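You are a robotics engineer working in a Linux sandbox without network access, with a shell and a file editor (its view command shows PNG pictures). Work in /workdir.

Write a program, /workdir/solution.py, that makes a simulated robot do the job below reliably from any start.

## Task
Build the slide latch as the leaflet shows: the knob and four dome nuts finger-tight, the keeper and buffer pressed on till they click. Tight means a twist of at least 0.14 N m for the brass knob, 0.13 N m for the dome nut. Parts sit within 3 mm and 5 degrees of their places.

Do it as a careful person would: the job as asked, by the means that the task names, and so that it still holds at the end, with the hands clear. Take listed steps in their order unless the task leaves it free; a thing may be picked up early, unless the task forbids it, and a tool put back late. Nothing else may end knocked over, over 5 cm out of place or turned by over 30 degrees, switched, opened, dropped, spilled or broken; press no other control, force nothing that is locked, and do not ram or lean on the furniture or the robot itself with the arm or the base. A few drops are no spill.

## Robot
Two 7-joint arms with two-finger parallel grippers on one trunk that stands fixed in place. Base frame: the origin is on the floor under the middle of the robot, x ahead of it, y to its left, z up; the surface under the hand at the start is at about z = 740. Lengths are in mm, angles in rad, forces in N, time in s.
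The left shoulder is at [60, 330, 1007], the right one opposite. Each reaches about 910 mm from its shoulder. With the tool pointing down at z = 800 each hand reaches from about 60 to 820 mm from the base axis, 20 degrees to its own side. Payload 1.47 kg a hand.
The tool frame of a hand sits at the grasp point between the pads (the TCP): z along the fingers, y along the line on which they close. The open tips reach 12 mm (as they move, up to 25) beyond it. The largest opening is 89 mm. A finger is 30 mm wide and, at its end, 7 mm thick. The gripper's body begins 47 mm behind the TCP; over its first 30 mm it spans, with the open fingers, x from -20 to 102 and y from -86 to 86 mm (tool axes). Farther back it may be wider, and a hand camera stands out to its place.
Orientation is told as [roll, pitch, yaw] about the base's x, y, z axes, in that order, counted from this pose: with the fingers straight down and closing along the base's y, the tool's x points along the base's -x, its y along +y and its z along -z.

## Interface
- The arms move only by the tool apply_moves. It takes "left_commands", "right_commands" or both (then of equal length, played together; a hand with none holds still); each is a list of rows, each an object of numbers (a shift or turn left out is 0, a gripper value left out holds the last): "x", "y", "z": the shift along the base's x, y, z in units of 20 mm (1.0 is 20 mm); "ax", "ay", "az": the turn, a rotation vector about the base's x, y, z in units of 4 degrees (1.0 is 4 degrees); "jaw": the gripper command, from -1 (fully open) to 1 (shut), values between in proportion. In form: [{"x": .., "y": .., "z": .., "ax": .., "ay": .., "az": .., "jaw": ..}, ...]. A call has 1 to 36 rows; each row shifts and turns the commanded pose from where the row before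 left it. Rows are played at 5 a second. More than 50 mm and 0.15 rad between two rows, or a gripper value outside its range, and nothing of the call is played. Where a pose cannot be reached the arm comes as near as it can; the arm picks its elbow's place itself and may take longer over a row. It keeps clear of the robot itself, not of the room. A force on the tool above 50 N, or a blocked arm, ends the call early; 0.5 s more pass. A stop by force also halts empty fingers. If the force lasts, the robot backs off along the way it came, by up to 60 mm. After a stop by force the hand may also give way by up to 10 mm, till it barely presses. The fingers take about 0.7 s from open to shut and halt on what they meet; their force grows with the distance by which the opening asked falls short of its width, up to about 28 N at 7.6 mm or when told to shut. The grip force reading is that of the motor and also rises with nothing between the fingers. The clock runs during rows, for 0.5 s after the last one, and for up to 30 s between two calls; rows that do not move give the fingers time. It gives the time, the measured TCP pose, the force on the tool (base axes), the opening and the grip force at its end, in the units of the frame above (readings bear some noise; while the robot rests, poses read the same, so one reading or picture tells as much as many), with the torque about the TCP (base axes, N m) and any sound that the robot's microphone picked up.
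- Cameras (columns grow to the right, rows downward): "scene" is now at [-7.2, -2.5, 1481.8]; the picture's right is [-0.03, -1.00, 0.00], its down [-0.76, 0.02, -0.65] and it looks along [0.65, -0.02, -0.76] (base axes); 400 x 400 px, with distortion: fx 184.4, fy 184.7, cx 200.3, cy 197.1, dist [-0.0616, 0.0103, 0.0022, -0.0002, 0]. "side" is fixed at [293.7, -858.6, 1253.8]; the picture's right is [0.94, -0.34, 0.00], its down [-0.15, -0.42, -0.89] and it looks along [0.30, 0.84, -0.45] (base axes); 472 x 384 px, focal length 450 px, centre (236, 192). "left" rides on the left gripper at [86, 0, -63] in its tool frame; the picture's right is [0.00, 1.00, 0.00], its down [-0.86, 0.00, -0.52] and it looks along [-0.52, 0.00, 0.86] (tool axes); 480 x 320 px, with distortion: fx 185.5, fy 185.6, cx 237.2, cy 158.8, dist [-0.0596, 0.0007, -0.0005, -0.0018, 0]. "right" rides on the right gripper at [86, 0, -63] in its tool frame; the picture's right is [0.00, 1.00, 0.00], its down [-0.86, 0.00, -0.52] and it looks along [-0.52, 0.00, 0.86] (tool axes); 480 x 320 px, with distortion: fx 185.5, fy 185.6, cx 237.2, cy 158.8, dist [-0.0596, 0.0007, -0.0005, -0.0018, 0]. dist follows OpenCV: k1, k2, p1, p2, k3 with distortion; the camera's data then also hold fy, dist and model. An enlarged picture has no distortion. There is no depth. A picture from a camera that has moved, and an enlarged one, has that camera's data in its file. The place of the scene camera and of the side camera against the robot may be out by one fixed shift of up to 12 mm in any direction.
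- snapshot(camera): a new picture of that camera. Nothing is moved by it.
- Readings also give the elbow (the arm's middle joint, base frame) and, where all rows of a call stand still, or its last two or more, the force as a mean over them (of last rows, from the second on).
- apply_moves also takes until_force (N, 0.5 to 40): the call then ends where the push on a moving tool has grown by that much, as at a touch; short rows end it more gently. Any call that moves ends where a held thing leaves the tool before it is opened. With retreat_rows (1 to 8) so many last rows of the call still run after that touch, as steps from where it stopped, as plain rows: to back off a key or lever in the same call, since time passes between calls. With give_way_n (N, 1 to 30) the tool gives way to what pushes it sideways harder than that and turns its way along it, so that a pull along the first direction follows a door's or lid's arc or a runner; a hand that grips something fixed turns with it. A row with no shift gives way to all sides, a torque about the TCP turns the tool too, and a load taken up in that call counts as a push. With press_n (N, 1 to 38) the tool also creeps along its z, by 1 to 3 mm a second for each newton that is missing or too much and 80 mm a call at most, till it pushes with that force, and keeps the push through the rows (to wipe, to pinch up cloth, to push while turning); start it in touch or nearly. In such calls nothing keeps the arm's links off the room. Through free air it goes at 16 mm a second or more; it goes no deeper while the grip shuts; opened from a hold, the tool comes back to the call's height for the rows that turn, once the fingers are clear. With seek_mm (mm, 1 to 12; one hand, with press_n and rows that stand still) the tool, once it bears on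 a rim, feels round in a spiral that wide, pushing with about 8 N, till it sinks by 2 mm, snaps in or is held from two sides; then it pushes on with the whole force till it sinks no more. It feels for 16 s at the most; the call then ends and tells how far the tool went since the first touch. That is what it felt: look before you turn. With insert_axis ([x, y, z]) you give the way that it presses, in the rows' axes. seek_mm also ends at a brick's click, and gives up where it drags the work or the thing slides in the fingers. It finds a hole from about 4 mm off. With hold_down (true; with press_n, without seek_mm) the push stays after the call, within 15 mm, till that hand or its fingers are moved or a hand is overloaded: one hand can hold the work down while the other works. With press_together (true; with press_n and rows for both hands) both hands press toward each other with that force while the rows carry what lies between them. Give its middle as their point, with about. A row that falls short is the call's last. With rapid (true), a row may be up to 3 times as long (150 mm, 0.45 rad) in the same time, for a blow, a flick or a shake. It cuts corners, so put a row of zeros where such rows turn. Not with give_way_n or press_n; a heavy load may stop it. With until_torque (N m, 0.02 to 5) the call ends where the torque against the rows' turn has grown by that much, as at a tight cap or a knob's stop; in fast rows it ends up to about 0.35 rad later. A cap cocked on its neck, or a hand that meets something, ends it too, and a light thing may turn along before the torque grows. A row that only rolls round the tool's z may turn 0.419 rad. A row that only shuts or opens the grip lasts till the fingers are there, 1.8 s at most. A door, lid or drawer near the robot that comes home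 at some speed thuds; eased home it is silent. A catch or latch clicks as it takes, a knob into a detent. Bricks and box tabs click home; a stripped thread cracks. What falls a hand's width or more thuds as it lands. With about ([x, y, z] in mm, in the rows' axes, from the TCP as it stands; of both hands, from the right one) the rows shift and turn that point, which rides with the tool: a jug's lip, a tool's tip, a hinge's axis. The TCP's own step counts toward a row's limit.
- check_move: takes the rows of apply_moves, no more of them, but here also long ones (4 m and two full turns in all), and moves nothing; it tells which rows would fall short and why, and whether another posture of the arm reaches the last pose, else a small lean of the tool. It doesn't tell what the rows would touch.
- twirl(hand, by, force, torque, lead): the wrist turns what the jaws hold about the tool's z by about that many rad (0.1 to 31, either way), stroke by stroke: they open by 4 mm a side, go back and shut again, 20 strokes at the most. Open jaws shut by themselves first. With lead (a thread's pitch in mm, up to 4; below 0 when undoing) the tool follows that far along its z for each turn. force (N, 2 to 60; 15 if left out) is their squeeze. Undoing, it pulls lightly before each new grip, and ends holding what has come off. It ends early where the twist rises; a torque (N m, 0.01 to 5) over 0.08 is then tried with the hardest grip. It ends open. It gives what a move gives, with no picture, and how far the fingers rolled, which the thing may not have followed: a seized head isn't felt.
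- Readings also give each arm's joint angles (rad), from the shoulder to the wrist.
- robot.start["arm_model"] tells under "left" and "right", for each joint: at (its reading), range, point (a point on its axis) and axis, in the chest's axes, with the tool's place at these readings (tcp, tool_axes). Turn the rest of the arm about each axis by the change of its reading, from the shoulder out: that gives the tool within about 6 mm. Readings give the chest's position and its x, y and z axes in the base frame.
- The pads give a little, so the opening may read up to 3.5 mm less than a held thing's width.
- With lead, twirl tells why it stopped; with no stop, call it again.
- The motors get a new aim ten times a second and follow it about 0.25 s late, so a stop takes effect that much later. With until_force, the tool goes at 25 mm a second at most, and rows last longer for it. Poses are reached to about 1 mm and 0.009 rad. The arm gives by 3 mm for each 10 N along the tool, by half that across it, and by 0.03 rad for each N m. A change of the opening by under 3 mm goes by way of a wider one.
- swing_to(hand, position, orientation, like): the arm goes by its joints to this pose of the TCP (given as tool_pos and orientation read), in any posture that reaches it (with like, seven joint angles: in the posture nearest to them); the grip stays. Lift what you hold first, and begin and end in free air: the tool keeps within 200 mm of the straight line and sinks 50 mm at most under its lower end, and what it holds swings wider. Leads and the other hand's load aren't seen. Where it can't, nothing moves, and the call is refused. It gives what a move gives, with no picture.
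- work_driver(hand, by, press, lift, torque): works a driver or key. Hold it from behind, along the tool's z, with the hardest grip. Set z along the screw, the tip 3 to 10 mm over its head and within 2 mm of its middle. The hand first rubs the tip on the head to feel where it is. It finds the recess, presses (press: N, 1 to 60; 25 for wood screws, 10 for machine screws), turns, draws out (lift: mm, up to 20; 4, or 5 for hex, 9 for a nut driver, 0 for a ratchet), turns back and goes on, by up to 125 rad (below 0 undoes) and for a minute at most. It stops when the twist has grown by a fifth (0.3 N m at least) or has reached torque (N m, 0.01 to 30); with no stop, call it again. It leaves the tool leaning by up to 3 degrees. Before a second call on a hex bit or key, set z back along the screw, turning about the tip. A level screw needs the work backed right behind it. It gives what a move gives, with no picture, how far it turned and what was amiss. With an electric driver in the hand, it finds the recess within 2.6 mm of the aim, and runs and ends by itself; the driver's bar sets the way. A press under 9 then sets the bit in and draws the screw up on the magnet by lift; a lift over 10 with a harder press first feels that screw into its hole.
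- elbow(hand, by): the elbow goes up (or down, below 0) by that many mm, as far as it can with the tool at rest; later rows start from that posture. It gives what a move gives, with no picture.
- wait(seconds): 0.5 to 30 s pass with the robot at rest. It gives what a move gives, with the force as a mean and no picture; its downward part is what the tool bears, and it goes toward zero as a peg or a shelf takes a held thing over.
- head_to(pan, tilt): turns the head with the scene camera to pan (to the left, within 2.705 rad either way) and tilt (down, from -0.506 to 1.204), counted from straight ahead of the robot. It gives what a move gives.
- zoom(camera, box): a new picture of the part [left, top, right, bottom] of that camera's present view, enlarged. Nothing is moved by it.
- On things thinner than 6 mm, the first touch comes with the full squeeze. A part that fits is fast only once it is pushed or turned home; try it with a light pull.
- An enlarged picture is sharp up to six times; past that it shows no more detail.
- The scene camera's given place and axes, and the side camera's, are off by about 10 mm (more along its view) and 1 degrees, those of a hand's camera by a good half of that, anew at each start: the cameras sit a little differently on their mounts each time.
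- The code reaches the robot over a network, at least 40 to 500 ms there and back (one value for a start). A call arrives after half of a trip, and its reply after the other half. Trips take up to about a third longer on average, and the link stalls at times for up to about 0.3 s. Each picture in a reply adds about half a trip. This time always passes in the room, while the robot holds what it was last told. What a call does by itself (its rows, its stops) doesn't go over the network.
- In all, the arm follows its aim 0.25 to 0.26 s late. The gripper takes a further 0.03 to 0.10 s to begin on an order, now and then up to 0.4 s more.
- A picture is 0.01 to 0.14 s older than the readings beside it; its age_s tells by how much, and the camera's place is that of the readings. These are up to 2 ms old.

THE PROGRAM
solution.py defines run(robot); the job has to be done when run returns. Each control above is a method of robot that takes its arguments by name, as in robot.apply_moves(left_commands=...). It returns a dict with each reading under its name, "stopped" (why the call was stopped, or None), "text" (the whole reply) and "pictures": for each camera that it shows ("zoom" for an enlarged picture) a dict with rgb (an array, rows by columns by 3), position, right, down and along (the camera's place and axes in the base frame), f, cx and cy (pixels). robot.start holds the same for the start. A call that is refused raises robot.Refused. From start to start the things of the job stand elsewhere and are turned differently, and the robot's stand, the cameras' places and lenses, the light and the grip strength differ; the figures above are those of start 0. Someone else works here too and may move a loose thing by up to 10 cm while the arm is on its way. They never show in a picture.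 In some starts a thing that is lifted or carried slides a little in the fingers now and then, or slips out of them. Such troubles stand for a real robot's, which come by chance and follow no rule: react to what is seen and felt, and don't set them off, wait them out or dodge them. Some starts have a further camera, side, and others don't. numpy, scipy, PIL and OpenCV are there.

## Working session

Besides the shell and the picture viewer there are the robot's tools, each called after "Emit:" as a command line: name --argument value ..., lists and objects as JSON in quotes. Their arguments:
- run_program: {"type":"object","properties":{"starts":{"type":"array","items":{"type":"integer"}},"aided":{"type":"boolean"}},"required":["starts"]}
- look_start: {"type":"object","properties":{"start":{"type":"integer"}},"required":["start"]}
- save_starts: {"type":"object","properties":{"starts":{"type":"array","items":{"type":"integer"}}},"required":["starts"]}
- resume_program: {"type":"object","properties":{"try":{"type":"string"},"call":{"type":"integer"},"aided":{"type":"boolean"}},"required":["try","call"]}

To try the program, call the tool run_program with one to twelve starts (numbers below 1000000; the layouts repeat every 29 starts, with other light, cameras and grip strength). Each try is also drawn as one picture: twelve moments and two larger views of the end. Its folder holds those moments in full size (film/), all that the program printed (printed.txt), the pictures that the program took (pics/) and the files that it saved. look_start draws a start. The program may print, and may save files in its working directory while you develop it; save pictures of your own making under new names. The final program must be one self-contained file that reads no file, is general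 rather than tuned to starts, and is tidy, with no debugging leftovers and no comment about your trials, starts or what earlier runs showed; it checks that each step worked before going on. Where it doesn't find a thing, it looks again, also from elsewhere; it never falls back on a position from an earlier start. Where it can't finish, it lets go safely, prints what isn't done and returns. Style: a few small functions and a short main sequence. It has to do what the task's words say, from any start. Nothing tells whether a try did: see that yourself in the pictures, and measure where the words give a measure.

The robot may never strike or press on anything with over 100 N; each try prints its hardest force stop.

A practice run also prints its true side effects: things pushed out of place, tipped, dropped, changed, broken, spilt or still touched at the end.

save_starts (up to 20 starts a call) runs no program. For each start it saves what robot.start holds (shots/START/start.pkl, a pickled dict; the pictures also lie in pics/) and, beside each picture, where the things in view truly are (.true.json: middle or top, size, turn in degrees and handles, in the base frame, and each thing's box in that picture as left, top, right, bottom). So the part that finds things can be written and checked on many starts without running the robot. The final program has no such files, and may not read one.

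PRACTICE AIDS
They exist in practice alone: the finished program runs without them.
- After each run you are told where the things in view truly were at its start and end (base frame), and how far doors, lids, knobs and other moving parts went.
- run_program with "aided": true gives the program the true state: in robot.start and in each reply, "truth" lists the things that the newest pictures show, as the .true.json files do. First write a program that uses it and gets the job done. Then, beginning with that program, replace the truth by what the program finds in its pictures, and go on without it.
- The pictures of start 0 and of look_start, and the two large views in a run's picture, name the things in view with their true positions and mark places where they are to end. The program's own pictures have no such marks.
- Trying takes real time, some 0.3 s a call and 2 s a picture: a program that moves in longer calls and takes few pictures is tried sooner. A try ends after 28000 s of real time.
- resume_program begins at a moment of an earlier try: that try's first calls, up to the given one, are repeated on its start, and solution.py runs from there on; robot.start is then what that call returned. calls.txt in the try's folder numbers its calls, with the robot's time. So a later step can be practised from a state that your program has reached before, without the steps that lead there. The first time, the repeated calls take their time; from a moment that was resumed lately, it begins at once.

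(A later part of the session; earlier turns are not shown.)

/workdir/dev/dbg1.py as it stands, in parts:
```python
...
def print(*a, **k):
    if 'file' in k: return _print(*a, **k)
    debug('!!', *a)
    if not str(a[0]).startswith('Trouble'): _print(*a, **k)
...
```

```bash
cd /workdir; cat dev/src/9_main.py; cat dev/dbg1.py dev/i1.py dev/inject.py dev/debug.py dev/brief.sh dev/showlog.py dev/showviews.py dev/ed.py dev/load.py dev/events.py
```

```text
# ---------------------------------------------------------------- the job

ROUNDS = 12  # the most that one step may take


def in_place(arms, bench, part):
    """Looks whether a liner or the bar is still where it was put, and notes how far the bar has slid."""
    arm, seen = nearest(arms, part.middle[1]), Part(part.kind, part.pose)
    travel(arm, bench, arm.viewpoint(part.middle, 170))
    share = spot(seen, arm.look(part.surroundings(15), bench.solids(part)), 25)
    aside, along, _ = seen.offset(part.pose)
    debug("  in place", part.kind.name, round(share, 2), seen.offset(part.pose))
    if share < 0.5 or abs(aside) > 2.5:
        return False
    if part.kind is BAR:
        part.pose = part.pose @ frame(0, along)
    return True


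def centre_bar(arms, bench, knob):
    """Slides the bar by its knob to the middle of its way."""
    for _ in range(4):
        if not in_place(arms, bench, bench.built[BAR_STEP]):
            raise Trouble("the slide bar is not to be seen")
        knob.pose = bench.seat(KNOB)
        gap = shift_between(knob.pose, bench.base) * (1, 1, 0)
        if norm(gap) < 1.2:
            return
        grip, _ = plan_strokes(arms, Room(bench, knob), knob)
        travel(grip.arm, bench, raised(knob.pose @ grip.pose, HOVER), grip.opening)
        close_on(grip.arm, knob.pose @ grip.pose)
        grip.arm.feel(shifted(grip.arm.pose, gap), 15, 0.5)
        Load(grip.arm, knob, grip.handle, grip.hold).release(bench)
    raise Trouble("the slide bar does not go to the middle")


def confirm(arms, bench, part):
    """Makes sure that the part is on its seat, and counts its step as done."""
    seat, arm = bench.seat(part.kind), min(arms, key=lambda arm: arm.parked)
    view = arm.look(part.surroundings(10), bench.solids(part))
    pose, share = refine(part.kind.shape, [view], part.pose, (1, 1, 1, 0.01, 0.01, 0.03))
    debug("  seen", round(share, 2), (pose - part.pose)[:3, 3], 1000 * turn_between(part.pose, pose))
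    if not (share > 0.6 and Part(part.kind, pose).seated(seat) or examine(arms, bench, part) and part.seated(seat)):
        raise Trouble(f"the {part.kind.name} is not on its seat")
    bench.build_in(part)


def review(arms, bench):
    """Compares the base with its picture from before the step, and finds out what has changed."""
    view = overview(arms, bench)
    bench.picture = bench.picture or view
    places = changes(bench.picture, view, bench.fixed())
    debug("  changes", np.round(places))
    for part in [part for part in bench.loose if part.aloft]:
        examine(arms, bench, part)
    for x, y, z in places[:3]:
        if not any(part.covers((x, y, z), 25) for part in bench.loose):
            examine(arms, bench, Part(bench.wanted, bench.wanted.lying(frame(), x, y, PLATE_Z)))
    if places and bench.todo[0] <= BAR_STEP + 1 and not any(part.aloft for part in bench.loose):
        for step in [BAR_STEP] if BAR_STEP in bench.built else list(bench.built):
            if not in_place(arms, bench, bench.built[step]):
                bench.unsure.add(STEPS[step][0])
                examine(arms, bench, bench.built.pop(step))


def advance(arms, bench):
    """Takes what lies on the base, or else the next part, and fits it if its grip suits; if not, sets it aside."""
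    kind = bench.wanted
    if kind is KNOB:
        in_place(arms, bench, bench.built[BAR_STEP])
    aloft = [part for part in bench.loose if part.aloft]
    part = max(aloft, key=lambda part: part.middle[2]) if aloft else find(arms, bench, kind)
    if part.kind is kind and kind.joint == "loose" and part.seated(bench.seat(kind)):
        return bench.build_in(part)
    plan = approach(arms, bench, part)
    load = take(bench, part, plan.grip)
    if part.aloft and not load.comes_free():
        load.release(bench, part.pose)
        if not part.seated(bench.seat(part.kind), part.kind.entry):
            raise Trouble(f"the {part.kind.name} is stuck")
        part.pose = frame(*bench.seat(kind)[:3, 3], yaw_of(part.pose))
    elif plan.detours or part.kind is not kind:
        return set_aside(arms, bench, load)
    else:
        join(bench, load)
    if kind.joint == "thread":
        tighten(arms, bench, part)
    if kind is KNOB:
        centre_bar(arms, bench, part)
    confirm(arms, bench, part)


def let_go(arms, bench):
    """Sets down what a hand still holds, and opens the hands."""
    for arm in arms:
        arm.relax()
        if arm.load and arm.load.held:
            if arm.load.comes_free():
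                set_aside(arms, bench, arm.load)
            else:
                arm.load.release(bench)
        elif not arm.parked:
            arm.load = None
            arm.set_jaws(min(arm.opening + 10, FULL_OPENING))


def recover(arms, bench):
    """Frees the hands and looks over the table where they were."""
    places = [arm.pose[:2, 3] for arm in arms if not arm.parked]
    bench.unsure.add(bench.wanted)
    let_go(arms, bench)
    for x, y in places:
        look_down(arms, bench, x, y, 300)


def assemble(arms, bench):
    """Goes through the steps; after a trouble it looks afresh how things lie, and goes on from there."""
    rounds, troubled = [0] * len(STEPS), False
    while bench.todo:
        rounds[bench.todo[0]] += 1
        if max(rounds) > ROUNDS:
            raise Trouble(f"the {bench.wanted.name} could not be fitted")
        debug("STEP", bench.todo[0], bench.wanted.name, "round", rounds[bench.todo[0]], "t", arms[0].link.state["clock"])
        try:
            if troubled:
                recover(arms, bench)
            review(arms, bench)
            advance(arms, bench)
            troubled = False
        except Trouble as trouble:
            print(f"Trouble: {trouble}.")
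            troubled = True


def set_up(arms):
    """Finds the base, sets both hands' cameras against it and looks over the table."""
    right, left = arms
    left.move(left.rest)
    bench = Bench(calibrate(right, find_base(right), 10))
    park(right, bench)
    calibrate(left, bench.base, 0.05)
    debug("base", bench.base[:3, 3], 1000 * (yaw_of(bench.base) + PI / 2))
    survey(arms, bench, (270, 50, -170), (60, -160), 340)
    return bench


def run(robot):
    arms, bench = Link(robot).arms, None
    try:
        bench = set_up(arms)
        try:
            assemble(arms, bench)
        finally:
            let_go(arms, bench)
            for arm in arms:
                park(arm, bench)
    except Trouble as trouble:
        todo = bench.todo if bench else range(len(STEPS))
        print(f"Stopped, since {trouble}. Not fitted: {', '.join(STEPS[step][0].name for step in todo) or 'nothing'}.")
VERBOSE = True
_DBG = None
def debug(*a):
    global _DBG
    if _DBG is None: _DBG = open('debug.txt', 'w', buffering=1)
    print(f'[{len(REC.log)}]' if 'REC' in globals() else '', *a, file=_DBG)
_print = print
def print(*a, **k):
    if 'file' in k: return _print(*a, **k)
    debug('!!', *a)
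    if not str(a[0]).startswith('Trouble'): _print(*a, **k)
NAMES={'liner':'nylon liner','slide bar':'slide bar','guide':'bolt guide','dome nut':'dome nut','knob':'brass knob','buffer':'rubber buffer','keeper':'brass keeper'}
def truth():
    return next(r for n,_,r in REC.log[::-1] if n=='zoom').get('truth',[])
_examine = examine
def examine(arms, bench, part):
    import time
    t0 = time.time(); guess = part.middle
    found = _examine(arms, bench, part)
    T = [t for t in truth() if t['name'] == NAMES[part.kind.name]]
    if T:
        t = min(T, key=lambda t: norm(t['centre'] - part.middle))
        debug('    truth', t['centre'], 'tilt', t['tilt'], 'yaw', t['yaw'], 'guess', guess.round(), f'{time.time()-t0:.0f}s')
    return found
_assemble = assemble
def assemble(arms, bench):
    try:
        _assemble(arms, bench)
    finally:
        try:
            let_go(arms, bench); overview(arms, bench); T = truth(); bad = []
            for (kind, seat), z in zip(STEPS, (780,780,785,786,786,806,806,806,806,807,784,786)):
                p = (bench.base @ seat)[:2, 3]
                if not any(t['name'] == NAMES[kind.name] and norm(t['centre'][:2] - p) < 2.5 and abs(t['centre'][2] - z) < 1.6 and t['tilt'] < 4 for t in T): bad.append(kind.name)
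            print('RESULT', 'ok' if not bad else bad, 't', arms[0].link.state['clock'])
        except Trouble as e: print('RESULT unknown', e)
SEED = 2; LEANS = [0, 0, 0.3, 0.6, -0.45]; BAR_ROLLS = [0, 1.3, -1.3, 1.5]; OVER_BASE = 0.85
CHANCE = {'liner': 0.6, 'slide bar': 1, 'guide': 0.8, 'dome nut': 0.6, 'knob': 0.6, 'buffer': 0.6, 'keeper': 0.7}
_play = Arm.play
_INJ = {}
def _inject_play(self, steps, **options):
    import sys
    f = sys._getframe(2)
    if not (self.load and not options and f.f_code.co_name == 'travel' and len(steps) > 2 and self.load.part.upright):
        return _play(self, steps, **options)
    bench = f.f_locals['bench']; kind = self.load.part.kind
    if 'rng' not in _INJ:
        s = REC.start; _INJ['rng'] = np.random.default_rng(int(abs(s['left_tool_pos'][0]*977+s['right_tool_pos'][1]*131)) + SEED)
    rng = _INJ['rng']; step = bench.todo[0]
    if step in _INJ: return _play(self, steps, **options)
    _INJ[step] = True
    if rng.random() > CHANCE[kind.name]: return _play(self, steps, **options)
    k = int(rng.integers(2, len(steps) + 1))
    over = [i + 1 for i, p in enumerate(steps) if (np.abs((inv(bench.base) @ p @ self.load.hold)[:2, 3]) < (155, 60)).all()]
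    if over and rng.random() < OVER_BASE: k = int(rng.choice(over))
    _play(self, steps[:k])
    s = rng.choice(LEANS if kind is not BAR else [0, 0.15, -0.15])
    pts = np.vstack([hand_points(round(self.load.width + 14)), carry(self.load.hold, lattice(kind.bounds, 6))])
    t = turned(self.pose, self.load.pose[:3, 3], s * self.pose[:3, 1])
    if kind is BAR: t = turned(t, self.load.pose[:3, 3], rng.choice(BAR_ROLLS) * t[:3, 0])
    H = Room(bench).wide
    while clearance(H, t, pts) < 8: t = raised(t, 3)
    if s or kind is BAR:
        if self.stretch(t) < REACH:
            _play(self, self.path(raised(self.pose, max(0, t[2, 3] - self.pose[2, 3]) + 1), 20)); _play(self, self.path(t, 20))
    v = shift_between(steps[k - 1], steps[k]) * (1, 1, 0) / 20 if k < len(steps) else np.zeros(3)
    row = dict(x=float(v[0]), y=float(v[1]), z=0.0)
    debug('INJECT', kind.name, self.load.pose[:3, 3].round(), 'lean', s)
    self.link.call('apply_moves', **{f'{self.side}_commands': [dict(row, jaw=1 - 2 * min(89, self.load.width + 16) / 89), row]})
    _play(self, self.path(raised(self.pose, 15), 20) + [0])
    return 'the held thing left the tool'
Arm.play = _inject_play
# ================================================================ development harness
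import pickle as _pickle, time as _time, traceback as _tb, copy as _copy
np.set_printoptions(precision=2, suppress=True, linewidth=200)


class Recorder:
    def __init__(self, robot):
        self._r = robot; self.start = robot.start; self.Refused = robot.Refused; self.log = []
        if 'left' not in (self.start.get('pictures') or {}):
            lens = dict(f=185.5, cx=237.2, cy=158.8, dist=[-0.06, 0.0007], rgb=np.zeros((320, 480, 3), np.uint8))
            self.start = dict(self.start, pictures=dict(left=lens, right=lens))

    def __getattr__(self, name):
        def call(**kw):
            try:
                reply = getattr(self._r, name)(**kw)
            except self._r.Refused as e:
                self.log.append((name, kw, str(e)))
                raise
            self.log.append((name, kw, dict(reply, pictures={k: dict(p, rgb=None) for k, p in (reply.get('pictures') or {}).items()})))
            return reply
        return call


_run = run
_VIEWS = []
_look = Arm.look


def _logged_look(self, points, screens=()):
    import sys
    v = _look(self, points, screens)
    f = sys._getframe(1); L = f.f_locals
    part = L.get('part')
    _VIEWS.append(dict(n=len(REC.log), side=self.side, who=f.f_code.co_name, focal=v.focal, centre=v.centre, camera=v.camera,
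                       screens=v.screens, tool=self.pose, opening=self.opening, kind=part and part.kind.name, pose=part and part.pose.copy(),
                       base=L['bench'].base if 'bench' in L else None))
    return v


Arm.look = _logged_look


def run(robot):
    global REC
    REC = rec = Recorder(robot)
    t0 = _time.time()
    try:
        _run(rec)
    except Exception:
        _tb.print_exc(file=__import__('sys').stdout)
    finally:
        if type(robot).__name__ != 'Replay':
            _pickle.dump((robot.start, rec.log), open('log.pkl', 'wb'))
            _pickle.dump(_VIEWS, open('views.pkl', 'wb'))
        print('calls', len(rec.log), 'pictures', sum(n == 'zoom' for n, _, _ in rec.log), 'real s', round(_time.time() - t0))
#!/bin/bash
grep -E "INJECT|!!|examined|truth|aside|closed.* [0-9.]+ (0\.[3-9]|1\.)|in place" runs/$1/debug.txt | python3 -c "
import sys,re
out=[]
for l in sys.stdin:
    l=re.sub(r'\s+',' ',l.strip()); l=re.sub(r'(\d)\.\d*([ \]])',r'\1\2',l) if 'truth' in l else l
    if 'truth' in l: out[-1]+=' |'+re.sub(r'guess.*','',l.split('truth')[1])
    else: out.append(l.replace('Trouble: ','').replace('examined','ex')[:110])
last=None
for l in out:
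    k=l.split('] ',1)[1]
    if k!=last and 'left the tool)' not in l: print(l)
    last=k
" | tail -n +${3:-1} | head -${2:-70}
import pickle,sys,numpy as np
s,log=pickle.load(open(f'/workdir/runs/{sys.argv[1]}/log.pkl','rb'))
for i in range(int(sys.argv[2]),min(len(log),int(sys.argv[3]))+1):
    n,k,r=log[i-1]
    side='left' if 'left_commands' in k else 'right' if 'right_commands' in k else None
    if isinstance(r,str): print(i,n,'REFUSED',r); continue
    if not side: print(i,n,r.get('clock','')); continue
    ex=' | '.join(l for l in r['text'].split('\n') if not l.startswith(('left_','right_','clock','chest','head pan','stopped','right joints allow','left joints allow')))
    print(i,r['clock'],side[0],len(k[side+'_commands']),{a:b for a,b in k.items() if 'commands' not in a and a!='insert_axis'},r[side+'_tool_pos'],r[side+'_orientation'],r[side+'_contact_force'],r[side+'_ft_torque'][2],r[side+'_width'],(r['stopped'] or '')[11:75],ex[:200])
import sys; sys.path.insert(0,'/workdir/dev')
from load import *
exec(source(9))
K={k.name:k for k in KINDS}
V={v.meta['n']:v for v in logged(sys.argv[1],View)}
ims=[]
for n in map(int,sys.argv[2:]):
    v=V[min(V,key=lambda m:abs(m-n))]; m=v.meta
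    ims.append(overlay(v,K[m['kind']].shape if m['kind'] else None,m['pose'],f"{m['n']} {m['who']} {m['side']}"))
sheet(ims,min(3,len(ims)),scale=0.9)
def edit(p, *pairs):
    p='/workdir/dev/src/'+p; s=open(p).read()
    for a,b in pairs:
        if isinstance(a,tuple):
            i=s.index(a[0]); j=s.index(a[1],i) if a[1] else len(s); s=s[:i]+b+s[j:]
        else:
            assert a in s,(p,a); s=s.replace(a,b)
    open(p,'w').write(s)
import glob, pickle, sys
import numpy as np
from PIL import Image
np.set_printoptions(precision=2, suppress=True, linewidth=200)
def source(upto=9):
    return ''.join(open(f).read() for f in sorted(glob.glob('/workdir/dev/src/*.py')) if int(f.split('/')[-1][0])<=upto)
def views(run, View):
    d,truth,b = pickle.load(open(f'/workdir/runs/{run}/views.pkl','rb')); out={}
    for k,vs in d.items():
        out[k]=[]
        for s in vs:
            v=View.__new__(View); v.__dict__.update(s); v.rgb=v.rgb.astype(np.float32); out[k].append(v)
    return out,truth,b
def sheet(ims, cols, path='/tmp/m.png', scale=1):
    ims=[np.clip(i,0,255).astype(np.uint8) for i in ims]
    ims=[np.dstack([i]*3) if i.ndim==2 else i for i in ims]
    h=max(i.shape[0] for i in ims); w=max(i.shape[1] for i in ims)
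    W=np.zeros((h*((len(ims)+cols-1)//cols),w*cols,3),np.uint8)
    for k,i in enumerate(ims): W[(k//cols)*h:(k//cols)*h+i.shape[0],(k%cols)*w:(k%cols)*w+i.shape[1]]=i
    im=Image.fromarray(W)
    if scale!=1: im=im.resize((int(im.width*scale),int(im.height*scale)),Image.LANCZOS)
    im.save(path)
def overlay(v, shape, pose, text=''):
    import cv2
    im=np.clip(v.rgb,0,255).astype(np.uint8).copy()
    if shape is not None:
        for p in v.contour(shape,pose)[1]: cv2.circle(im,(int(p[0]*16),int(p[1]*16)),10,(0,255,255),-1,cv2.LINE_AA,4)
    cv2.putText(im,text,(3,12),0,0.42,(255,255,0),1,cv2.LINE_AA)
    return im
def logged(run, View):
    """Views logged by the harness, with their pictures."""
    import cv2
    out=[]
    files=sorted(glob.glob(f'/workdir/runs/{run}/pics/*_zoom.png'),key=lambda f:int(f.split('/')[-1].split('_')[0]))
    S=pickle.load(open(f'/workdir/runs/{run}/views.pkl','rb'))
    for s,f in zip(S,files[len(files)-len(S):]):
        rgb=np.array(Image.open(f).convert('RGB'))
        v=View(cv2.GaussianBlur(rgb.astype(np.float32),(0,0),0.8),s['focal'],s['centre'],s['camera'],s['screens']); v.meta=s; out.append(v)
    return out
"""Examine events of injection runs, as offline test cases."""
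import re, pickle, glob, os
def extract(run, G):
    from load import logged
    V=[v for v in logged(run,G['View']) if v.meta['who']=='look_around']
    lines=open(f'/workdir/runs/{run}/debug.txt').read().split('\n'); out=[]; step=0
    for i,l in enumerate(lines):
        m=re.match(r'\[\d+\] STEP (\d+)',l)
        if m: step=int(m.group(1))
        m=re.match(r'\[(\d+)\]\s+truth \[(.*?)\] tilt (\d+) yaw (\S+)',l)
        if m:
            n=int(m.group(1)); vs=[v for v in V if n-9<v.meta['n']<=n and (v.meta['pose']==[w for w in V if w.meta['n']<=n][-1].meta['pose']).all()]
            out.append(dict(run=run,n=n,step=step,kind=vs[0].meta['kind'],guess=vs[0].meta['pose'],base=vs[0].meta['base'],centre=eval(m.group(2)),tilt=int(m.group(3)),yaw=float(m.group(4)),
                views=[(v.rgb.round().astype('uint8'),v.focal,v.centre,v.camera,v.screens) for v in vs]))
    os.makedirs('/workdir/dev/data',exist_ok=True)
    pickle.dump(out,open(f'/workdir/dev/data/{run}.pkl','wb')); return out
def cases(G, pattern='*'):
    import numpy as np
    K={k.name:k for k in G['KINDS']}
    for f in sorted(glob.glob(f'/workdir/dev/data/{pattern}.pkl')):
        for e in pickle.load(open(f,'rb')):
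            B=G['Bench'](e['base'])
            for i in range(e['step']): B.built[i]=G['Part'](G['STEPS'][i][0],e['base']@G['STEPS'][i][1])
            yield e,B,G['Part'](K[e['kind']],e['guess']),[G['View'](v[0].astype(np.float32),*v[1:]) for v in e['views']]
if __name__=='__main__':
    import sys; sys.path.insert(0,'/workdir/dev')
    from load import *
    exec(source(9))
    for d in sorted(glob.glob(f'/workdir/runs/{sys.argv[1]}*')): print(d,len(extract(d.split('/')[-1],globals())))
```

```bash
cd /workdir; ls runs | tail -20; for s in 65 66 67; do echo == $s; dev/brief.sh 029_start$s 200 | tail -45; done
```

```text
027_start58
027_start59
027_start60
027_start63
027_start65
027_start66
027_start67
027_start68
027_start69
027_start70
028_start58
028_start59
028_start60
028_start61
029_start62
029_start63
029_start64
029_start65
029_start66
029_start67
== 65
[953] !! the fingers missed the knob.
[973] ex knob 0.65 [648.62 279.65 766.54] tilt 16 | [572.0, -157.0, 754] tilt 86 yaw 99 
[978] in place slide bar 0.89 [-0.78 -0.21 0. ]
[984] closed 0.1 30 0.4 0.13
[984] !! the fingers missed the knob.
[1004] ex knob 0.63 [649.2 279.7 767.26] tilt 16 | [572.0, -157.0, 754] tilt 86 yaw 99 
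[1009] in place slide bar 0.89 [-0.49 0.32 0. ]
[1015] closed 0.2 30 0.4 0.13
[1015] !! the fingers missed the knob.
[1034] ex knob 0.63 [648.94 279.82 767.26] tilt 16 | [572.0, -157.0, 754] tilt 86 yaw 99 
[1039] in place slide bar 0.87 [-0.73 -0.29 0. ]
[1045] closed 0.1 30 0.4 0.14
[1045] !! the fingers missed the knob.
[1064] ex knob 0.63 [649.01 280.37 768.18] tilt 14 | [572.0, -157.0, 754] tilt 86 yaw 99 
[1069] in place slide bar 0.89 [-0.48 0.29 0. ]
[1074] !! the fingers missed the knob.
[1092] ex knob 0.63 [649.26 279.68 767.64] tilt 17 | [572.0, -157.0, 754] tilt 86 yaw 99 
[1097] in place slide bar 0.89 [-0.73 0.12 0. ]
[1106] closed 0.0 30 0.4 0.12
[1106] !! the fingers missed the knob.
[1125] ex knob 0.54 [643.24 276.88 759.13] tilt 2 | [572.0, -157.0, 754] tilt 86 yaw 99 
[1130] in place slide bar 0.87 [-0.59 -0.29 0. ]
[1140] ex knob 0.23 [916.61 97.03 771.53] tilt 23 | [572.0, -157.0, 754] tilt 86 yaw 99 
[1149] ex knob 0.31 [885.6 297.64 753.61] tilt 90 | [572.0, -157.0, 754] tilt 86 yaw 99 
[1158] ex knob 0.65 [649.35 279.67 769.33] tilt 13 | [572.0, -157.0, 754] tilt 86 yaw 99 
[1163] closed 0.0 30 0.3 0.08
[1163] !! the fingers missed the knob.
[1184] ex knob 0.65 [648.94 279.55 766.5 ] tilt 16 | [572.0, -157.0, 754] tilt 86 yaw 99 
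[1188] in place slide bar 0.87 [-0.54 0.03 0. ]
[1196] closed 0.0 30 0.4 0.13
[1196] !! the fingers missed the knob.
[1219] ex knob 0.62 [649.14 279.54 767.4 ] tilt 17 | [572.0, -157.0, 754] tilt 86 yaw 99 
[1224] in place slide bar 0.89 [-0.74 0.18 0. ]
[1230] !! the fingers missed the knob.
[1251] ex knob 0.6 [649.71 293.2 767.08] tilt 16 | [572.0, -157.0, 754] tilt 86 yaw 99 
[1256] in place slide bar 0.9 [-0.75 0.07 0. ]
[1266] ex knob 0.19 [929.5 92.56 759.02] tilt 1 | [572.0, -157.0, 754] tilt 86 yaw 99 
[1275] ex knob 0.6 [650.75 298.94 758.32] tilt 83 | [572.0, -157.0, 754] tilt 86 yaw 99 
[1284] ex knob 0.3 [885.49 297.55 753.58] tilt 90 | [572.0, -157.0, 754] tilt 86 yaw 99 
[1293] ex knob 0.64 [650.45 294.47 768.39] tilt 15 | [572.0, -157.0, 754] tilt 86 yaw 99 
[1299] closed 0.3 30 0.3 0.09
[1299] !! the fingers missed the knob.
[1304] !! RESULT ['knob', 'buffer', 'keeper'] t 2577.1
[1306] !! Stopped, since the knob could not be fitted. Not fitted: knob, buffer, keeper.
[1306] !! calls 1306 pictures 251 real s 1804
== 66
[527] ex dome nut 0.9 [ 521.07 -146.2 778.34] tilt 2 | [521.0, -146.0, 778] tilt 0 yaw -58 
[542] !! the dome nut does not lie still.
[560] ex dome nut 0.92 [ 521.09 -146.26 778.25] tilt 1 | [521.0, -146.0, 778] tilt 0 yaw -58 
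[639] ex dome nut 0.9 [ 379.8 -296.1 748.82] tilt 1 | [380.0, -296.0, 749] tilt 0 yaw 91 
[653] INJECT dome nut [ 412. -278. 772.] lean -0.45
[672] ex dome nut 0.85 [335.6 28.44 749. ] tilt 0 | [336.0, 28.0, 749] tilt 0 yaw -163 
[739] ex dome nut 0.9 [ 398.26 -140.37 748.85] tilt 0 | [398.0, -141.0, 749] tilt 0 yaw 148 
[809] ex dome nut 0.52 [511.02 295.27 753.28] tilt 123 | [547.0, -85.0, 806] tilt 0 yaw -113 
[820] ex dome nut 0.9 [ 392.9 -311.32 747.69] tilt 89 | [393.0, -311.0, 748] tilt 90 yaw -124 
[826] aside [444.95 -55.56] drop -2.1 tilt 90 90 hand 0.03
[846] ex dome nut 0.93 [445.55 -64.69 747.77] tilt 91 | [446.0, -65.0, 748] tilt 90 yaw 0 
[852] closed 19.6 18.5 1.4 0.18
[852] aside [444.95 -64.95] drop 3.9 tilt 0 14 hand 1.15
[871] ex dome nut 0.94 [440.86 -62.56 749.36] tilt 1 | [441.0, -63.0, 749] tilt 0 yaw 75 
[888] INJECT dome nut [ 547. -174. 819.] lean -0.45
[908] ex dome nut 0.9 [ 563.15 -173.58 804.55] tilt 102 | [563.0, -174.0, 805] tilt 102 yaw 97 
[911] closed 24.1 18.5 1.4 0.38
[911] !! the fingers missed the dome nut.
[927] ex dome nut 0.89 [ 563.22 -173.63 804.9 ] tilt 102 | [563.0, -174.0, 805] tilt 102 yaw 97 
[933] closed 24.1 18.5 1.4 0.39
[933] !! the fingers missed the dome nut.
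[952] ex dome nut 0.9 [ 563.16 -173.92 804.56] tilt 102 | [563.0, -174.0, 805] tilt 102 yaw 97 
[958] closed 24.5 18.5 1.4 0.38
[958] !! the fingers missed the dome nut.
[974] ex dome nut 0.88 [ 563.03 -173.58 804.76] tilt 102 | [563.0, -174.0, 805] tilt 102 yaw 97 
[979] closed 23.9 18.5 1.4 0.38
[979] !! the fingers missed the dome nut.
[995] ex dome nut 0.87 [ 563.15 -173.59 804.69] tilt 102 | [563.0, -174.0, 805] tilt 102 yaw 97 
[1000] closed 24.1 18.5 1.4 0.39
[1000] !! the fingers missed the dome nut.
[1017] ex dome nut 0.87 [ 563.2 -173.66 804.64] tilt 102 | [563.0, -174.0, 805] tilt 102 yaw 97 
[1024] closed 24.2 18.5 1.4 0.38
[1024] !! the fingers missed the dome nut.
[1043] ex dome nut 0.87 [ 563.23 -173.56 804.91] tilt 102 | [563.0, -174.0, 805] tilt 102 yaw 97 
[1049] closed 23.9 18.5 1.4 0.38
[1049] !! the fingers missed the dome nut.
[1065] ex dome nut 0.9 [ 563.12 -173.74 805.02] tilt 103 | [563.0, -174.0, 805] tilt 102 yaw 97 
[1071] closed 24.1 18.5 1.4 0.4
[1071] !! the fingers missed the dome nut.
[1087] ex dome nut 0.88 [ 563.1 -173.52 804.65] tilt 102 | [563.0, -174.0, 805] tilt 102 yaw 97 
[1091] closed 24.1 18.5 1.4 0.37
[1091] !! the fingers missed the dome nut.
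[1095] !! RESULT ['dome nut', 'knob', 'buffer', 'keeper'] t 2319.9
[1097] !! Stopped, since the dome nut could not be fitted. Not fitted: dome nut, knob, buffer, keeper.
[1097] !! calls 1097 pictures 227 real s 1693
== 67
[676] ex guide 0.41 [ 908.04 -144.07 755.05] tilt 94 | [675.0, 15.0, 786] tilt 0 yaw -90 
[686] ex guide 0.31 [618.55 365.76 755.52] tilt 2 | [626.0, 64.0, 773] tilt 38 yaw 89 
[686] !! no guide is to be seen.
[708] ex guide 0.38 [ 902.98 -144.13 752.38] tilt 93 | [675.0, 15.0, 786] tilt 0 yaw -90 
[720] ex guide 0.32 [619.35 367.83 756.55] tilt 1 | [626.0, 64.0, 773] tilt 38 yaw 89 
[784] ex guide 0.26 [613.17 359.64 759.69] tilt 17 | [626.0, 64.0, 773] tilt 38 yaw 89 
[784] !! no guide is to be seen.
[806] ex guide 0.28 [580.39 358.02 754.05] tilt 6 | [626.0, 64.0, 773] tilt 38 yaw 89 
[869] ex guide 0.34 [621.18 63.33 793.59] tilt 112 | [626.0, 64.0, 773] tilt 38 yaw 89 
[878] ex guide 0.33 [618.43 366.95 756.64] tilt 9 | [626.0, 64.0, 773] tilt 38 yaw 89 
[878] !! no guide is to be seen.
[900] ex guide 0.41 [603.53 35.84 756.97] tilt 36 | [626.0, 64.0, 773] tilt 38 yaw 89 
[909] ex guide 0.29 [619.1 366.74 755.13] tilt 7 | [626.0, 64.0, 773] tilt 38 yaw 89 
[972] ex guide 0.23 [601.84 39.01 751.26] tilt 4 | [626.0, 64.0, 773] tilt 38 yaw 89 
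[981] ex guide 0.27 [568.8 366.12 750.71] tilt 3 | [626.0, 64.0, 773] tilt 38 yaw 89 
[981] !! no guide is to be seen.
[1003] ex guide 0.31 [620.41 60.33 785.43] tilt 92 | [626.0, 64.0, 773] tilt 38 yaw 89 
[1012] ex guide 0.29 [579.83 357.97 755.36] tilt 8 | [626.0, 64.0, 773] tilt 38 yaw 89 
[1079] ex guide 0.32 [618.77 366.05 755.29] tilt 2 | [626.0, 64.0, 773] tilt 38 yaw 89 
[1079] !! no guide is to be seen.
[1099] ex guide 0.31 [618.52 367.59 757.24] tilt 9 | [626.0, 64.0, 773] tilt 38 yaw 89 
[1164] ex guide 0.38 [620.99 62.05 786.89] tilt 88 | [626.0, 64.0, 773] tilt 38 yaw 89 
[1173] ex guide 0.31 [619.47 367.59 753.9 ] tilt 4 | [626.0, 64.0, 773] tilt 38 yaw 89 
[1173] !! no guide is to be seen.
[1194] ex guide 0.41 [604.2 36.29 755. ] tilt 36 | [626.0, 64.0, 773] tilt 38 yaw 89 
[1203] ex guide 0.29 [618.66 366.18 758.29] tilt 4 | [626.0, 64.0, 773] tilt 38 yaw 89 
[1264] ex guide 0.29 [610.21 61.41 807.28] tilt 1 | [626.0, 64.0, 773] tilt 38 yaw 89 
[1273] ex guide 0.32 [618.8 366.32 755.44] tilt 3 | [626.0, 64.0, 773] tilt 38 yaw 89 
[1273] !! no guide is to be seen.
[1295] ex guide 0.33 [610.94 86.3 804.91] tilt 87 | [626.0, 64.0, 773] tilt 38 yaw 89 
[1304] ex guide 0.29 [614.01 401.13 756.68] tilt 1 | [626.0, 64.0, 773] tilt 38 yaw 89 
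[1368] ex guide 0.33 [579.74 356.87 754.85] tilt 3 | [626.0, 64.0, 773] tilt 38 yaw 89 
[1368] !! no guide is to be seen.
[1390] ex guide 0.27 [570.53 366.27 761.56] tilt 13 | [626.0, 64.0, 773] tilt 38 yaw 89 
[1451] ex guide 0.33 [619.04 367.22 755.3 ] tilt 3 | [626.0, 64.0, 773] tilt 38 yaw 89 
[1451] !! no guide is to be seen.
[1475] ex guide 0.32 [619.6 368.11 757.17] tilt 4 | [626.0, 64.0, 773] tilt 38 yaw 89 
[1536] ex guide 0.32 [618.44 365.54 757.15] tilt 0 | [626.0, 64.0, 773] tilt 38 yaw 89 
[1536] !! no guide is to be seen.
[1558] ex guide 0.33 [618.66 365.85 756.43] tilt 1 | [626.0, 64.0, 773] tilt 38 yaw 89 
[1619] ex guide 0.31 [619.15 366.65 755.03] tilt 4 | [626.0, 64.0, 773] tilt 38 yaw 89 
[1619] !! no guide is to be seen.
[1627] !! RESULT ['slide bar', 'guide', 'dome nut', 'dome nut', 'dome nut', 'dome nut', 'knob', 'buffer', 'kee
[1629] !! Stopped, since the guide could not be fitted. Not fitted: guide, dome nut, dome nut, dome nut, dome 
[1629] !! calls 1629 pictures 424 real s 2130
```

```bash
cd /workdir; dev/brief.sh 029_start63 30; python3 dev/showlog.py 029_start63 72 84 | cut -c1-420
```

```text
[75] INJECT liner [568. 33. 822.] lean -0.45
[80] !! the left hand did not get where it should (out of reach).
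[113] !! RESULT unknown the left hand did not get where it should (out of reach)
[116] !! Stopped, since the left hand did not get where it should (out of reach). Not fitted: liner, liner, sl
[116] !! calls 116 pictures 21 real s 114
72 zoom 
73 136.0 l 12 {} [567.6, 32.5, 852.9] [0.002, -0.002, 3.1] [0.2, -0.6, 0.5] 0.02 23.9  
74 137.0 l 1 {} [567.8, 32.6, 853.0] [0.002, -0.002, 3.1] [-0.3, -0.1, -0.6] 0.0 23.9  
75 138.6 l 4 {} [580.7, 32.4, 849.4] [0.007, -0.452, 3.096] [-0.1, 0.2, -0.5] 0.01 23.9  
76 139.7 l 2 {} [588.5, 14.9, 849.2] [0.005, -0.452, 3.096] [0.0, -0.4, -0.6] -0.02 40.4  left hand out of reach, approached as far as the arm can: row 2 (row 2: the arm is stretched; short by 18.0 mm and 0.0 rad)
77 141.8 l 2 {} [586.7, 16.5, 864.6] [0.0, -0.45, 3.1] [-0.2, 0.2, -0.5] 0.05 0.0  
78 143.0 l 1 {} [586.7, 16.5, 864.6] [0.0, -0.45, 3.1] [0.1, 0.2, 0.6] -0.01 9.9  
79 144.8 l 9 {} [579.6, 16.2, 884.8] [-0.004, -0.38, 3.103] [-0.2, -0.6, -0.1] 0.02 60.4  left hand out of reach, approached as far as the arm can: row 3 (row 3: joint 4 at its end (1 is at the shoulder); short by 5.0 mm and 0.052 rad)
80 145.7 l 6 {} [580.5, 16.0, 886.2] [-0.004, -0.38, 3.103] [-0.3, 0.2, 0.3] -0.04 60.4  left hand out of reach, approached as far as the arm can: row 1 (row 1: joint 4 at its end (1 is at the shoulder); short by 14.0 mm and 0.122 rad)
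81 146.8 l 1 {} [580.5, 16.0, 886.2] [-0.004, -0.38, 3.103] [-0.2, -0.2, -0.3] 0.0 70.7  
82 148.4 l 8 {} [579.6, 15.0, 898.7] [-0.005, -0.365, 3.103] [-0.8, -0.9, -0.4] -0.01 60.2  left hand out of reach, approached as far as the arm can: row 3 (row 3: joint 4 at its end (1 is at the shoulder); short by 15.0 mm and 0.105 rad)
83 149.3 l 6 {} [580.6, 14.9, 899.5] [-0.005, -0.365, 3.103] [-0.5, 0.4, 0.0] 0.0 60.2  left hand out of reach, approached as far as the arm can: row 1 (row 1: joint 4 at its end (1 is at the shoulder); short by 13.0 mm and 0.122 rad)
84 150.4 l 1 {} [580.5, 14.9, 899.5] [-0.003, -0.356, 3.103] [0.0, 0.8, 0.2] -0.01 70.5  
```

```bash
cd /workdir; python3 - <<'E'
import pickle
s,log=pickle.load(open('runs/029_start63/log.pkl','rb'))
for i in (73,76,77,79,80,83,100,112):
    n,k,r=log[i-1]
    if not isinstance(r,str): print(i,n,r['left_joint angles'],r['left_elbow'],r['left_tool_pos'],r['left_orientation'])
print(s['arm_model']['left'])
print(log[78][2]['text'])
E
dev/brief.sh 029_start65 200 | grep -n -E "INJECT" ; dev/brief.sh 029_start65 200 | grep -A16 "INJECT knob"; echo; dev/brief.sh 029_start67 200 | head -50
```

```text
73 apply_moves [0.653, 0.517, -0.148, 1.681, 0.093, 0.951, 0.428] [212.7, 220.6, 1237.1] [567.6, 32.5, 852.9] [0.002, -0.002, 3.1]
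76 apply_moves [0.464, 1.234, -0.028, 0.426, 0.216, 1.894, 0.431] [325.3, 201.0, 1052.1] [588.5, 14.9, 849.2] [0.005, -0.452, 3.096]
77 apply_moves [0.463, 1.237, -0.023, 0.375, 0.211, 1.939, 0.443] [324.7, 200.2, 1052.2] [586.7, 16.5, 864.6] [0.0, -0.45, 3.1]
79 apply_moves [0.466, 1.436, -0.061, -0.068, 0.239, 2.115, 0.496] [330.6, 199.0, 991.5] [579.6, 16.2, 884.8] [-0.004, -0.38, 3.103]
80 apply_moves [0.466, 1.422, -0.061, -0.047, 0.239, 2.11, 0.494] [325.9, 197.6, 998.0] [580.5, 16.0, 886.2] [-0.004, -0.38, 3.103]
83 apply_moves [0.469, 1.4, -0.065, -0.044, 0.236, 2.115, 0.497] [327.8, 196.8, 1003.3] [580.6, 14.9, 899.5] [-0.005, -0.365, 3.103]
100 apply_moves [0.492, 1.344, -0.084, -0.065, 0.215, 2.126, 0.517] [321.5, 193.0, 1020.6] [581.9, 9.1, 938.0] [-0.021, -0.286, 3.11]
112 apply_moves [0.503, 1.316, -0.148, -0.047, 0.251, 2.115, 0.52] [325.0, 196.4, 1033.3] [583.6, 6.4, 949.7] [-0.035, -0.256, 3.113]
{'at': [0.69621, -0.18588, -0.22567, 2.12616, -0.04451, 1.19712, -2.65116], 'range': [[-3.05433, 3.05433], [-2.02458, 2.05949], [-3.05433, 3.05433], [-0.05236, 3.15905], [-3.05433, 3.05433], [-1.65806, 3.10669], [-3.05433, 3.05433]], 'point': [[60.0, 330.0, 0.0], [60.0, 330.0, 0.0], [18.4, 364.7, 287.9], [64.6, 341.5, 297.4], [372.4, 181.0, 244.5], [372.4, 181.0, 244.5], [439.4, 145.2, 147.5]], 'axis': [[0.0, 0.0, -1.0], [0.6413, 0.7673, 0.0], [0.1419, -0.1186, -0.9828], [0.4563, 0.8889, -0.0414], [-0.8212, 0.4386, 0.365], [0.4711, 0.8821, 0.0], [0.0, 0.0, 1.0]], 'slides': [False, False, False, False, False, False, False], 'tcp': [439.4, 145.2, -2.3], 'tool_axes': [[-1.0, 0.0001, 0.0], [0.0001, 1.0, 0.0], [0.0, 0.0, -1.0]]}
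clock: 144.8
left_tool_pos: [579.6, 16.2, 884.8]
left_orientation: [-0.004, -0.38, 3.103]
left_contact_force: [-0.2, -0.6, -0.1]
left_ft_torque: [-0.05, 0.0, 0.02]
left_width: 60.4
left_finger_force: 0.1
left_joint angles: [0.466, 1.436, -0.061, -0.068, 0.239, 2.115, 0.496]
left_elbow: [330.6, 199.0, 991.5]
left hand out of reach, approached as far as the arm can: row 3 (row 3: joint 4 at its end (1 is at the shoulder); short by 5.0 mm and 0.052 rad)
right_tool_pos: [340.8, -479.9, 984.0]
right_orientation: [0.002, 0.005, -3.136]
right_contact_force: [0.4, 0.2, -0.4]
right_ft_torque: [-0.01, 0.01, -0.02]
right_width: 59.9
right_finger_force: 0.0
right_joint angles: [-0.948, -0.588, 0.384, 2.484, 0.225, 1.215, -0.707]
right_elbow: [2.6, -218.9, 1281.0]
left joints allow a turn about the tool's z of: [3.491, -2.443]
chest position: [0.1, 0.1, 1007.0]
chest axes: [[1.0, 0.0, -0.0001], [0.0, 1.0, -0.0001], [0.0001, 0.0001, 1.0]]
head pan, tilt: [-0.073, 0.888]
3:[101] INJECT liner [816. 154. 759.] lean 0.0
10:[205] INJECT slide bar [577. -75. 854.] lean 0.0
15:[300] INJECT guide [725. -85. 818.] lean 0.0
22:[397] INJECT guide [703. 93. 772.] lean 0.6
26:[719] INJECT dome nut [ 674. -152. 824.] lean -0.45
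39:[901] INJECT knob [ 708. -131. 816.] lean -0.45
[901] INJECT knob [ 708. -131. 816.] lean -0.45
[918] in place slide bar 0.88 [-0.63 0.16 0. ]
[929] ex knob 0.25 [925.16 99.32 781.54] tilt 40 | [572.0, -157.0, 754] tilt 86 yaw 99 
[938] ex knob 0.46 [639.13 290. 757.16] tilt 72 | [572.0, -157.0, 754] tilt 86 yaw 99 
[947] ex knob 0.63 [649.38 279.91 768.77] tilt 15 | [572.0, -157.0, 754] tilt 86 yaw 99 
[953] !! the fingers missed the knob.
[973] ex knob 0.65 [648.62 279.65 766.54] tilt 16 | [572.0, -157.0, 754] tilt 86 yaw 99 
[978] in place slide bar 0.89 [-0.78 -0.21 0. ]
[984] closed 0.1 30 0.4 0.13
[984] !! the fingers missed the knob.
[1004] ex knob 0.63 [649.2 279.7 767.26] tilt 16 | [572.0, -157.0, 754] tilt 86 yaw 99 
[1009] in place slide bar 0.89 [-0.49 0.32 0. ]
[1015] closed 0.2 30 0.4 0.13
[1015] !! the fingers missed the knob.
[1034] ex knob 0.63 [648.94 279.82 767.26] tilt 16 | [572.0, -157.0, 754] tilt 86 yaw 99 
[1039] in place slide bar 0.87 [-0.73 -0.29 0. ]
[1045] closed 0.1 30 0.4 0.14

[78] INJECT liner [621. 9. 821.] lean 0.3
[104] ex liner 0.93 [753.17 87.7 747.45] tilt 0 | [753.0, 88.0, 748] tilt 0 yaw -51 
[107] !! the liner is not where it was.
[128] ex liner 0.91 [757.91 6.35 747.46] tilt 0 | [758.0, 6.0, 748] tilt 0 yaw -47 
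[141] closed 23.9 24 0.3 0.3
[143] aside [520. -15.03] drop 0.9 tilt 0 0 hand 0.3
[144] !! the liner has left the fingers.
[166] ex liner 0.92 [494.13 46.18 747.45] tilt 0 | [494.0, 46.0, 748] tilt 0 yaw 23 
[208] ex liner 0.95 [521.74 -7.71 747.52] tilt 0 | [522.0, -8.0, 748] tilt 0 yaw 2 
[225] INJECT liner [676. -76. 804.] lean -0.45
[244] ex liner 0.96 [668.55 -58.74 782.64] tilt 0 | [669.0, -59.0, 783] tilt 0 yaw -68 
[295] INJECT slide bar [618. 35. 823.] lean -0.15
[317] ex slide bar 0.45 [831.84 450.05 749.79] tilt 2 | [555.0, 84.0, 748] tilt 0 yaw 127 
[326] ex slide bar 0.33 [630.72 387.94 759.41] tilt 101 | [555.0, 84.0, 748] tilt 0 yaw 127 
[335] ex slide bar 0.62 [563.44 71.97 748.09] tilt 2 | [555.0, 84.0, 748] tilt 0 yaw 127 
[338] !! the slide bar is not where it was.
[361] ex slide bar 0.95 [554.31 84.37 748.07] tilt 2 | [555.0, 84.0, 748] tilt 0 yaw 127 
[415] INJECT guide [649. 65. 820.] lean 0.6
[437] ex guide 0.38 [626.47 31.74 813.28] tilt 98 | [626.0, 64.0, 773] tilt 38 yaw 89 
[442] in place slide bar 0.75 [0.35 9.86 0. ]
[452] ex guide 0.92 [763.92 273.26 750.92] tilt 1 | [764.0, 273.0, 751] tilt 0 yaw -46 
[493] ex guide 0.28 [610.13 401.52 751.48] tilt 3 | [626.0, 64.0, 773] tilt 38 yaw 89 
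[502] ex guide 0.38 [831.99 424.38 751.07] tilt 91 | [626.0, 64.0, 773] tilt 38 yaw 89 
[511] ex guide 0.29 [618.7 366.11 756.92] tilt 6 | [626.0, 64.0, 773] tilt 38 yaw 89 
[571] ex guide 0.3 [ 887.66 -145.18 752.46] tilt 4 | [675.0, 15.0, 786] tilt 0 yaw -90 
[581] ex guide 0.3 [620.3 368.02 757.92] tilt 4 | [626.0, 64.0, 773] tilt 38 yaw 89 
[581] !! no guide is to be seen.
[601] ex guide 0.31 [ 888.38 -145.22 752.49] tilt 4 | [675.0, 15.0, 786] tilt 0 yaw -90 
[611] ex guide 0.33 [601.22 408.01 761.06] tilt 73 | [626.0, 64.0, 773] tilt 38 yaw 89 
[676] ex guide 0.41 [ 908.04 -144.07 755.05] tilt 94 | [675.0, 15.0, 786] tilt 0 yaw -90 
[686] ex guide 0.31 [618.55 365.76 755.52] tilt 2 | [626.0, 64.0, 773] tilt 38 yaw 89 
[686] !! no guide is to be seen.
[708] ex guide 0.38 [ 902.98 -144.13 752.38] tilt 93 | [675.0, 15.0, 786] tilt 0 yaw -90 
[720] ex guide 0.32 [619.35 367.83 756.55] tilt 1 | [626.0, 64.0, 773] tilt 38 yaw 89 
[784] ex guide 0.26 [613.17 359.64 759.69] tilt 17 | [626.0, 64.0, 773] tilt 38 yaw 89 
[784] !! no guide is to be seen.
[806] ex guide 0.28 [580.39 358.02 754.05] tilt 6 | [626.0, 64.0, 773] tilt 38 yaw 89 
[869] ex guide 0.34 [621.18 63.33 793.59] tilt 112 | [626.0, 64.0, 773] tilt 38 yaw 89 
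[878] ex guide 0.33 [618.43 366.95 756.64] tilt 9 | [626.0, 64.0, 773] tilt 38 yaw 89 
[878] !! no guide is to be seen.
[900] ex guide 0.41 [603.53 35.84 756.97] tilt 36 | [626.0, 64.0, 773] tilt 38 yaw 89 
[909] ex guide 0.29 [619.1 366.74 755.13] tilt 7 | [626.0, 64.0, 773] tilt 38 yaw 89 
[972] ex guide 0.23 [601.84 39.01 751.26] tilt 4 | [626.0, 64.0, 773] tilt 38 yaw 89 
[981] ex guide 0.27 [568.8 366.12 750.71] tilt 3 | [626.0, 64.0, 773] tilt 38 yaw 89 
[981] !! no guide is to be seen.
[1003] ex guide 0.31 [620.41 60.33 785.43] tilt 92 | [626.0, 64.0, 773] tilt 38 yaw 89 
[1012] ex guide 0.29 [579.83 357.97 755.36] tilt 8 | [626.0, 64.0, 773] tilt 38 yaw 89 
[1079] ex guide 0.32 [618.77 366.05 755.29] tilt 2 | [626.0, 64.0, 773] tilt 38 yaw 89 
[1079] !! no guide is to be seen.
[1099] ex guide 0.31 [618.52 367.59 757.24] tilt 9 | [626.0, 64.0, 773] tilt 38 yaw 89 
```

```bash
cd /workdir; python3 dev/showviews.py 029_start67 425 429 432 435 442 452; cp /tmp/m.png /tmp/a.png; python3 dev/showviews.py 029_start65 906 910 914 941 944 947; cp /tmp/m.png /tmp/b.png; python3 dev/showviews.py 029_start66 897 902 905 908; cp /tmp/m.png /tmp/c.png; ls runs/029_start65 runs/029_start65/film | head -40
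```

```text
runs/029_start65:
calls.txt
debug.txt
film
film.png
log.pkl
pics
printed.txt
solution.py
views.pkl

runs/029_start65/film:
00_0s.png
01_49s.png
02_120s.png
03_200s.png
04_390s.png
05_646s.png
06_886s.png
07_1092s.png
08_1495s.png
09_1848s.png
10_2397s.png
11_2582s.png
```

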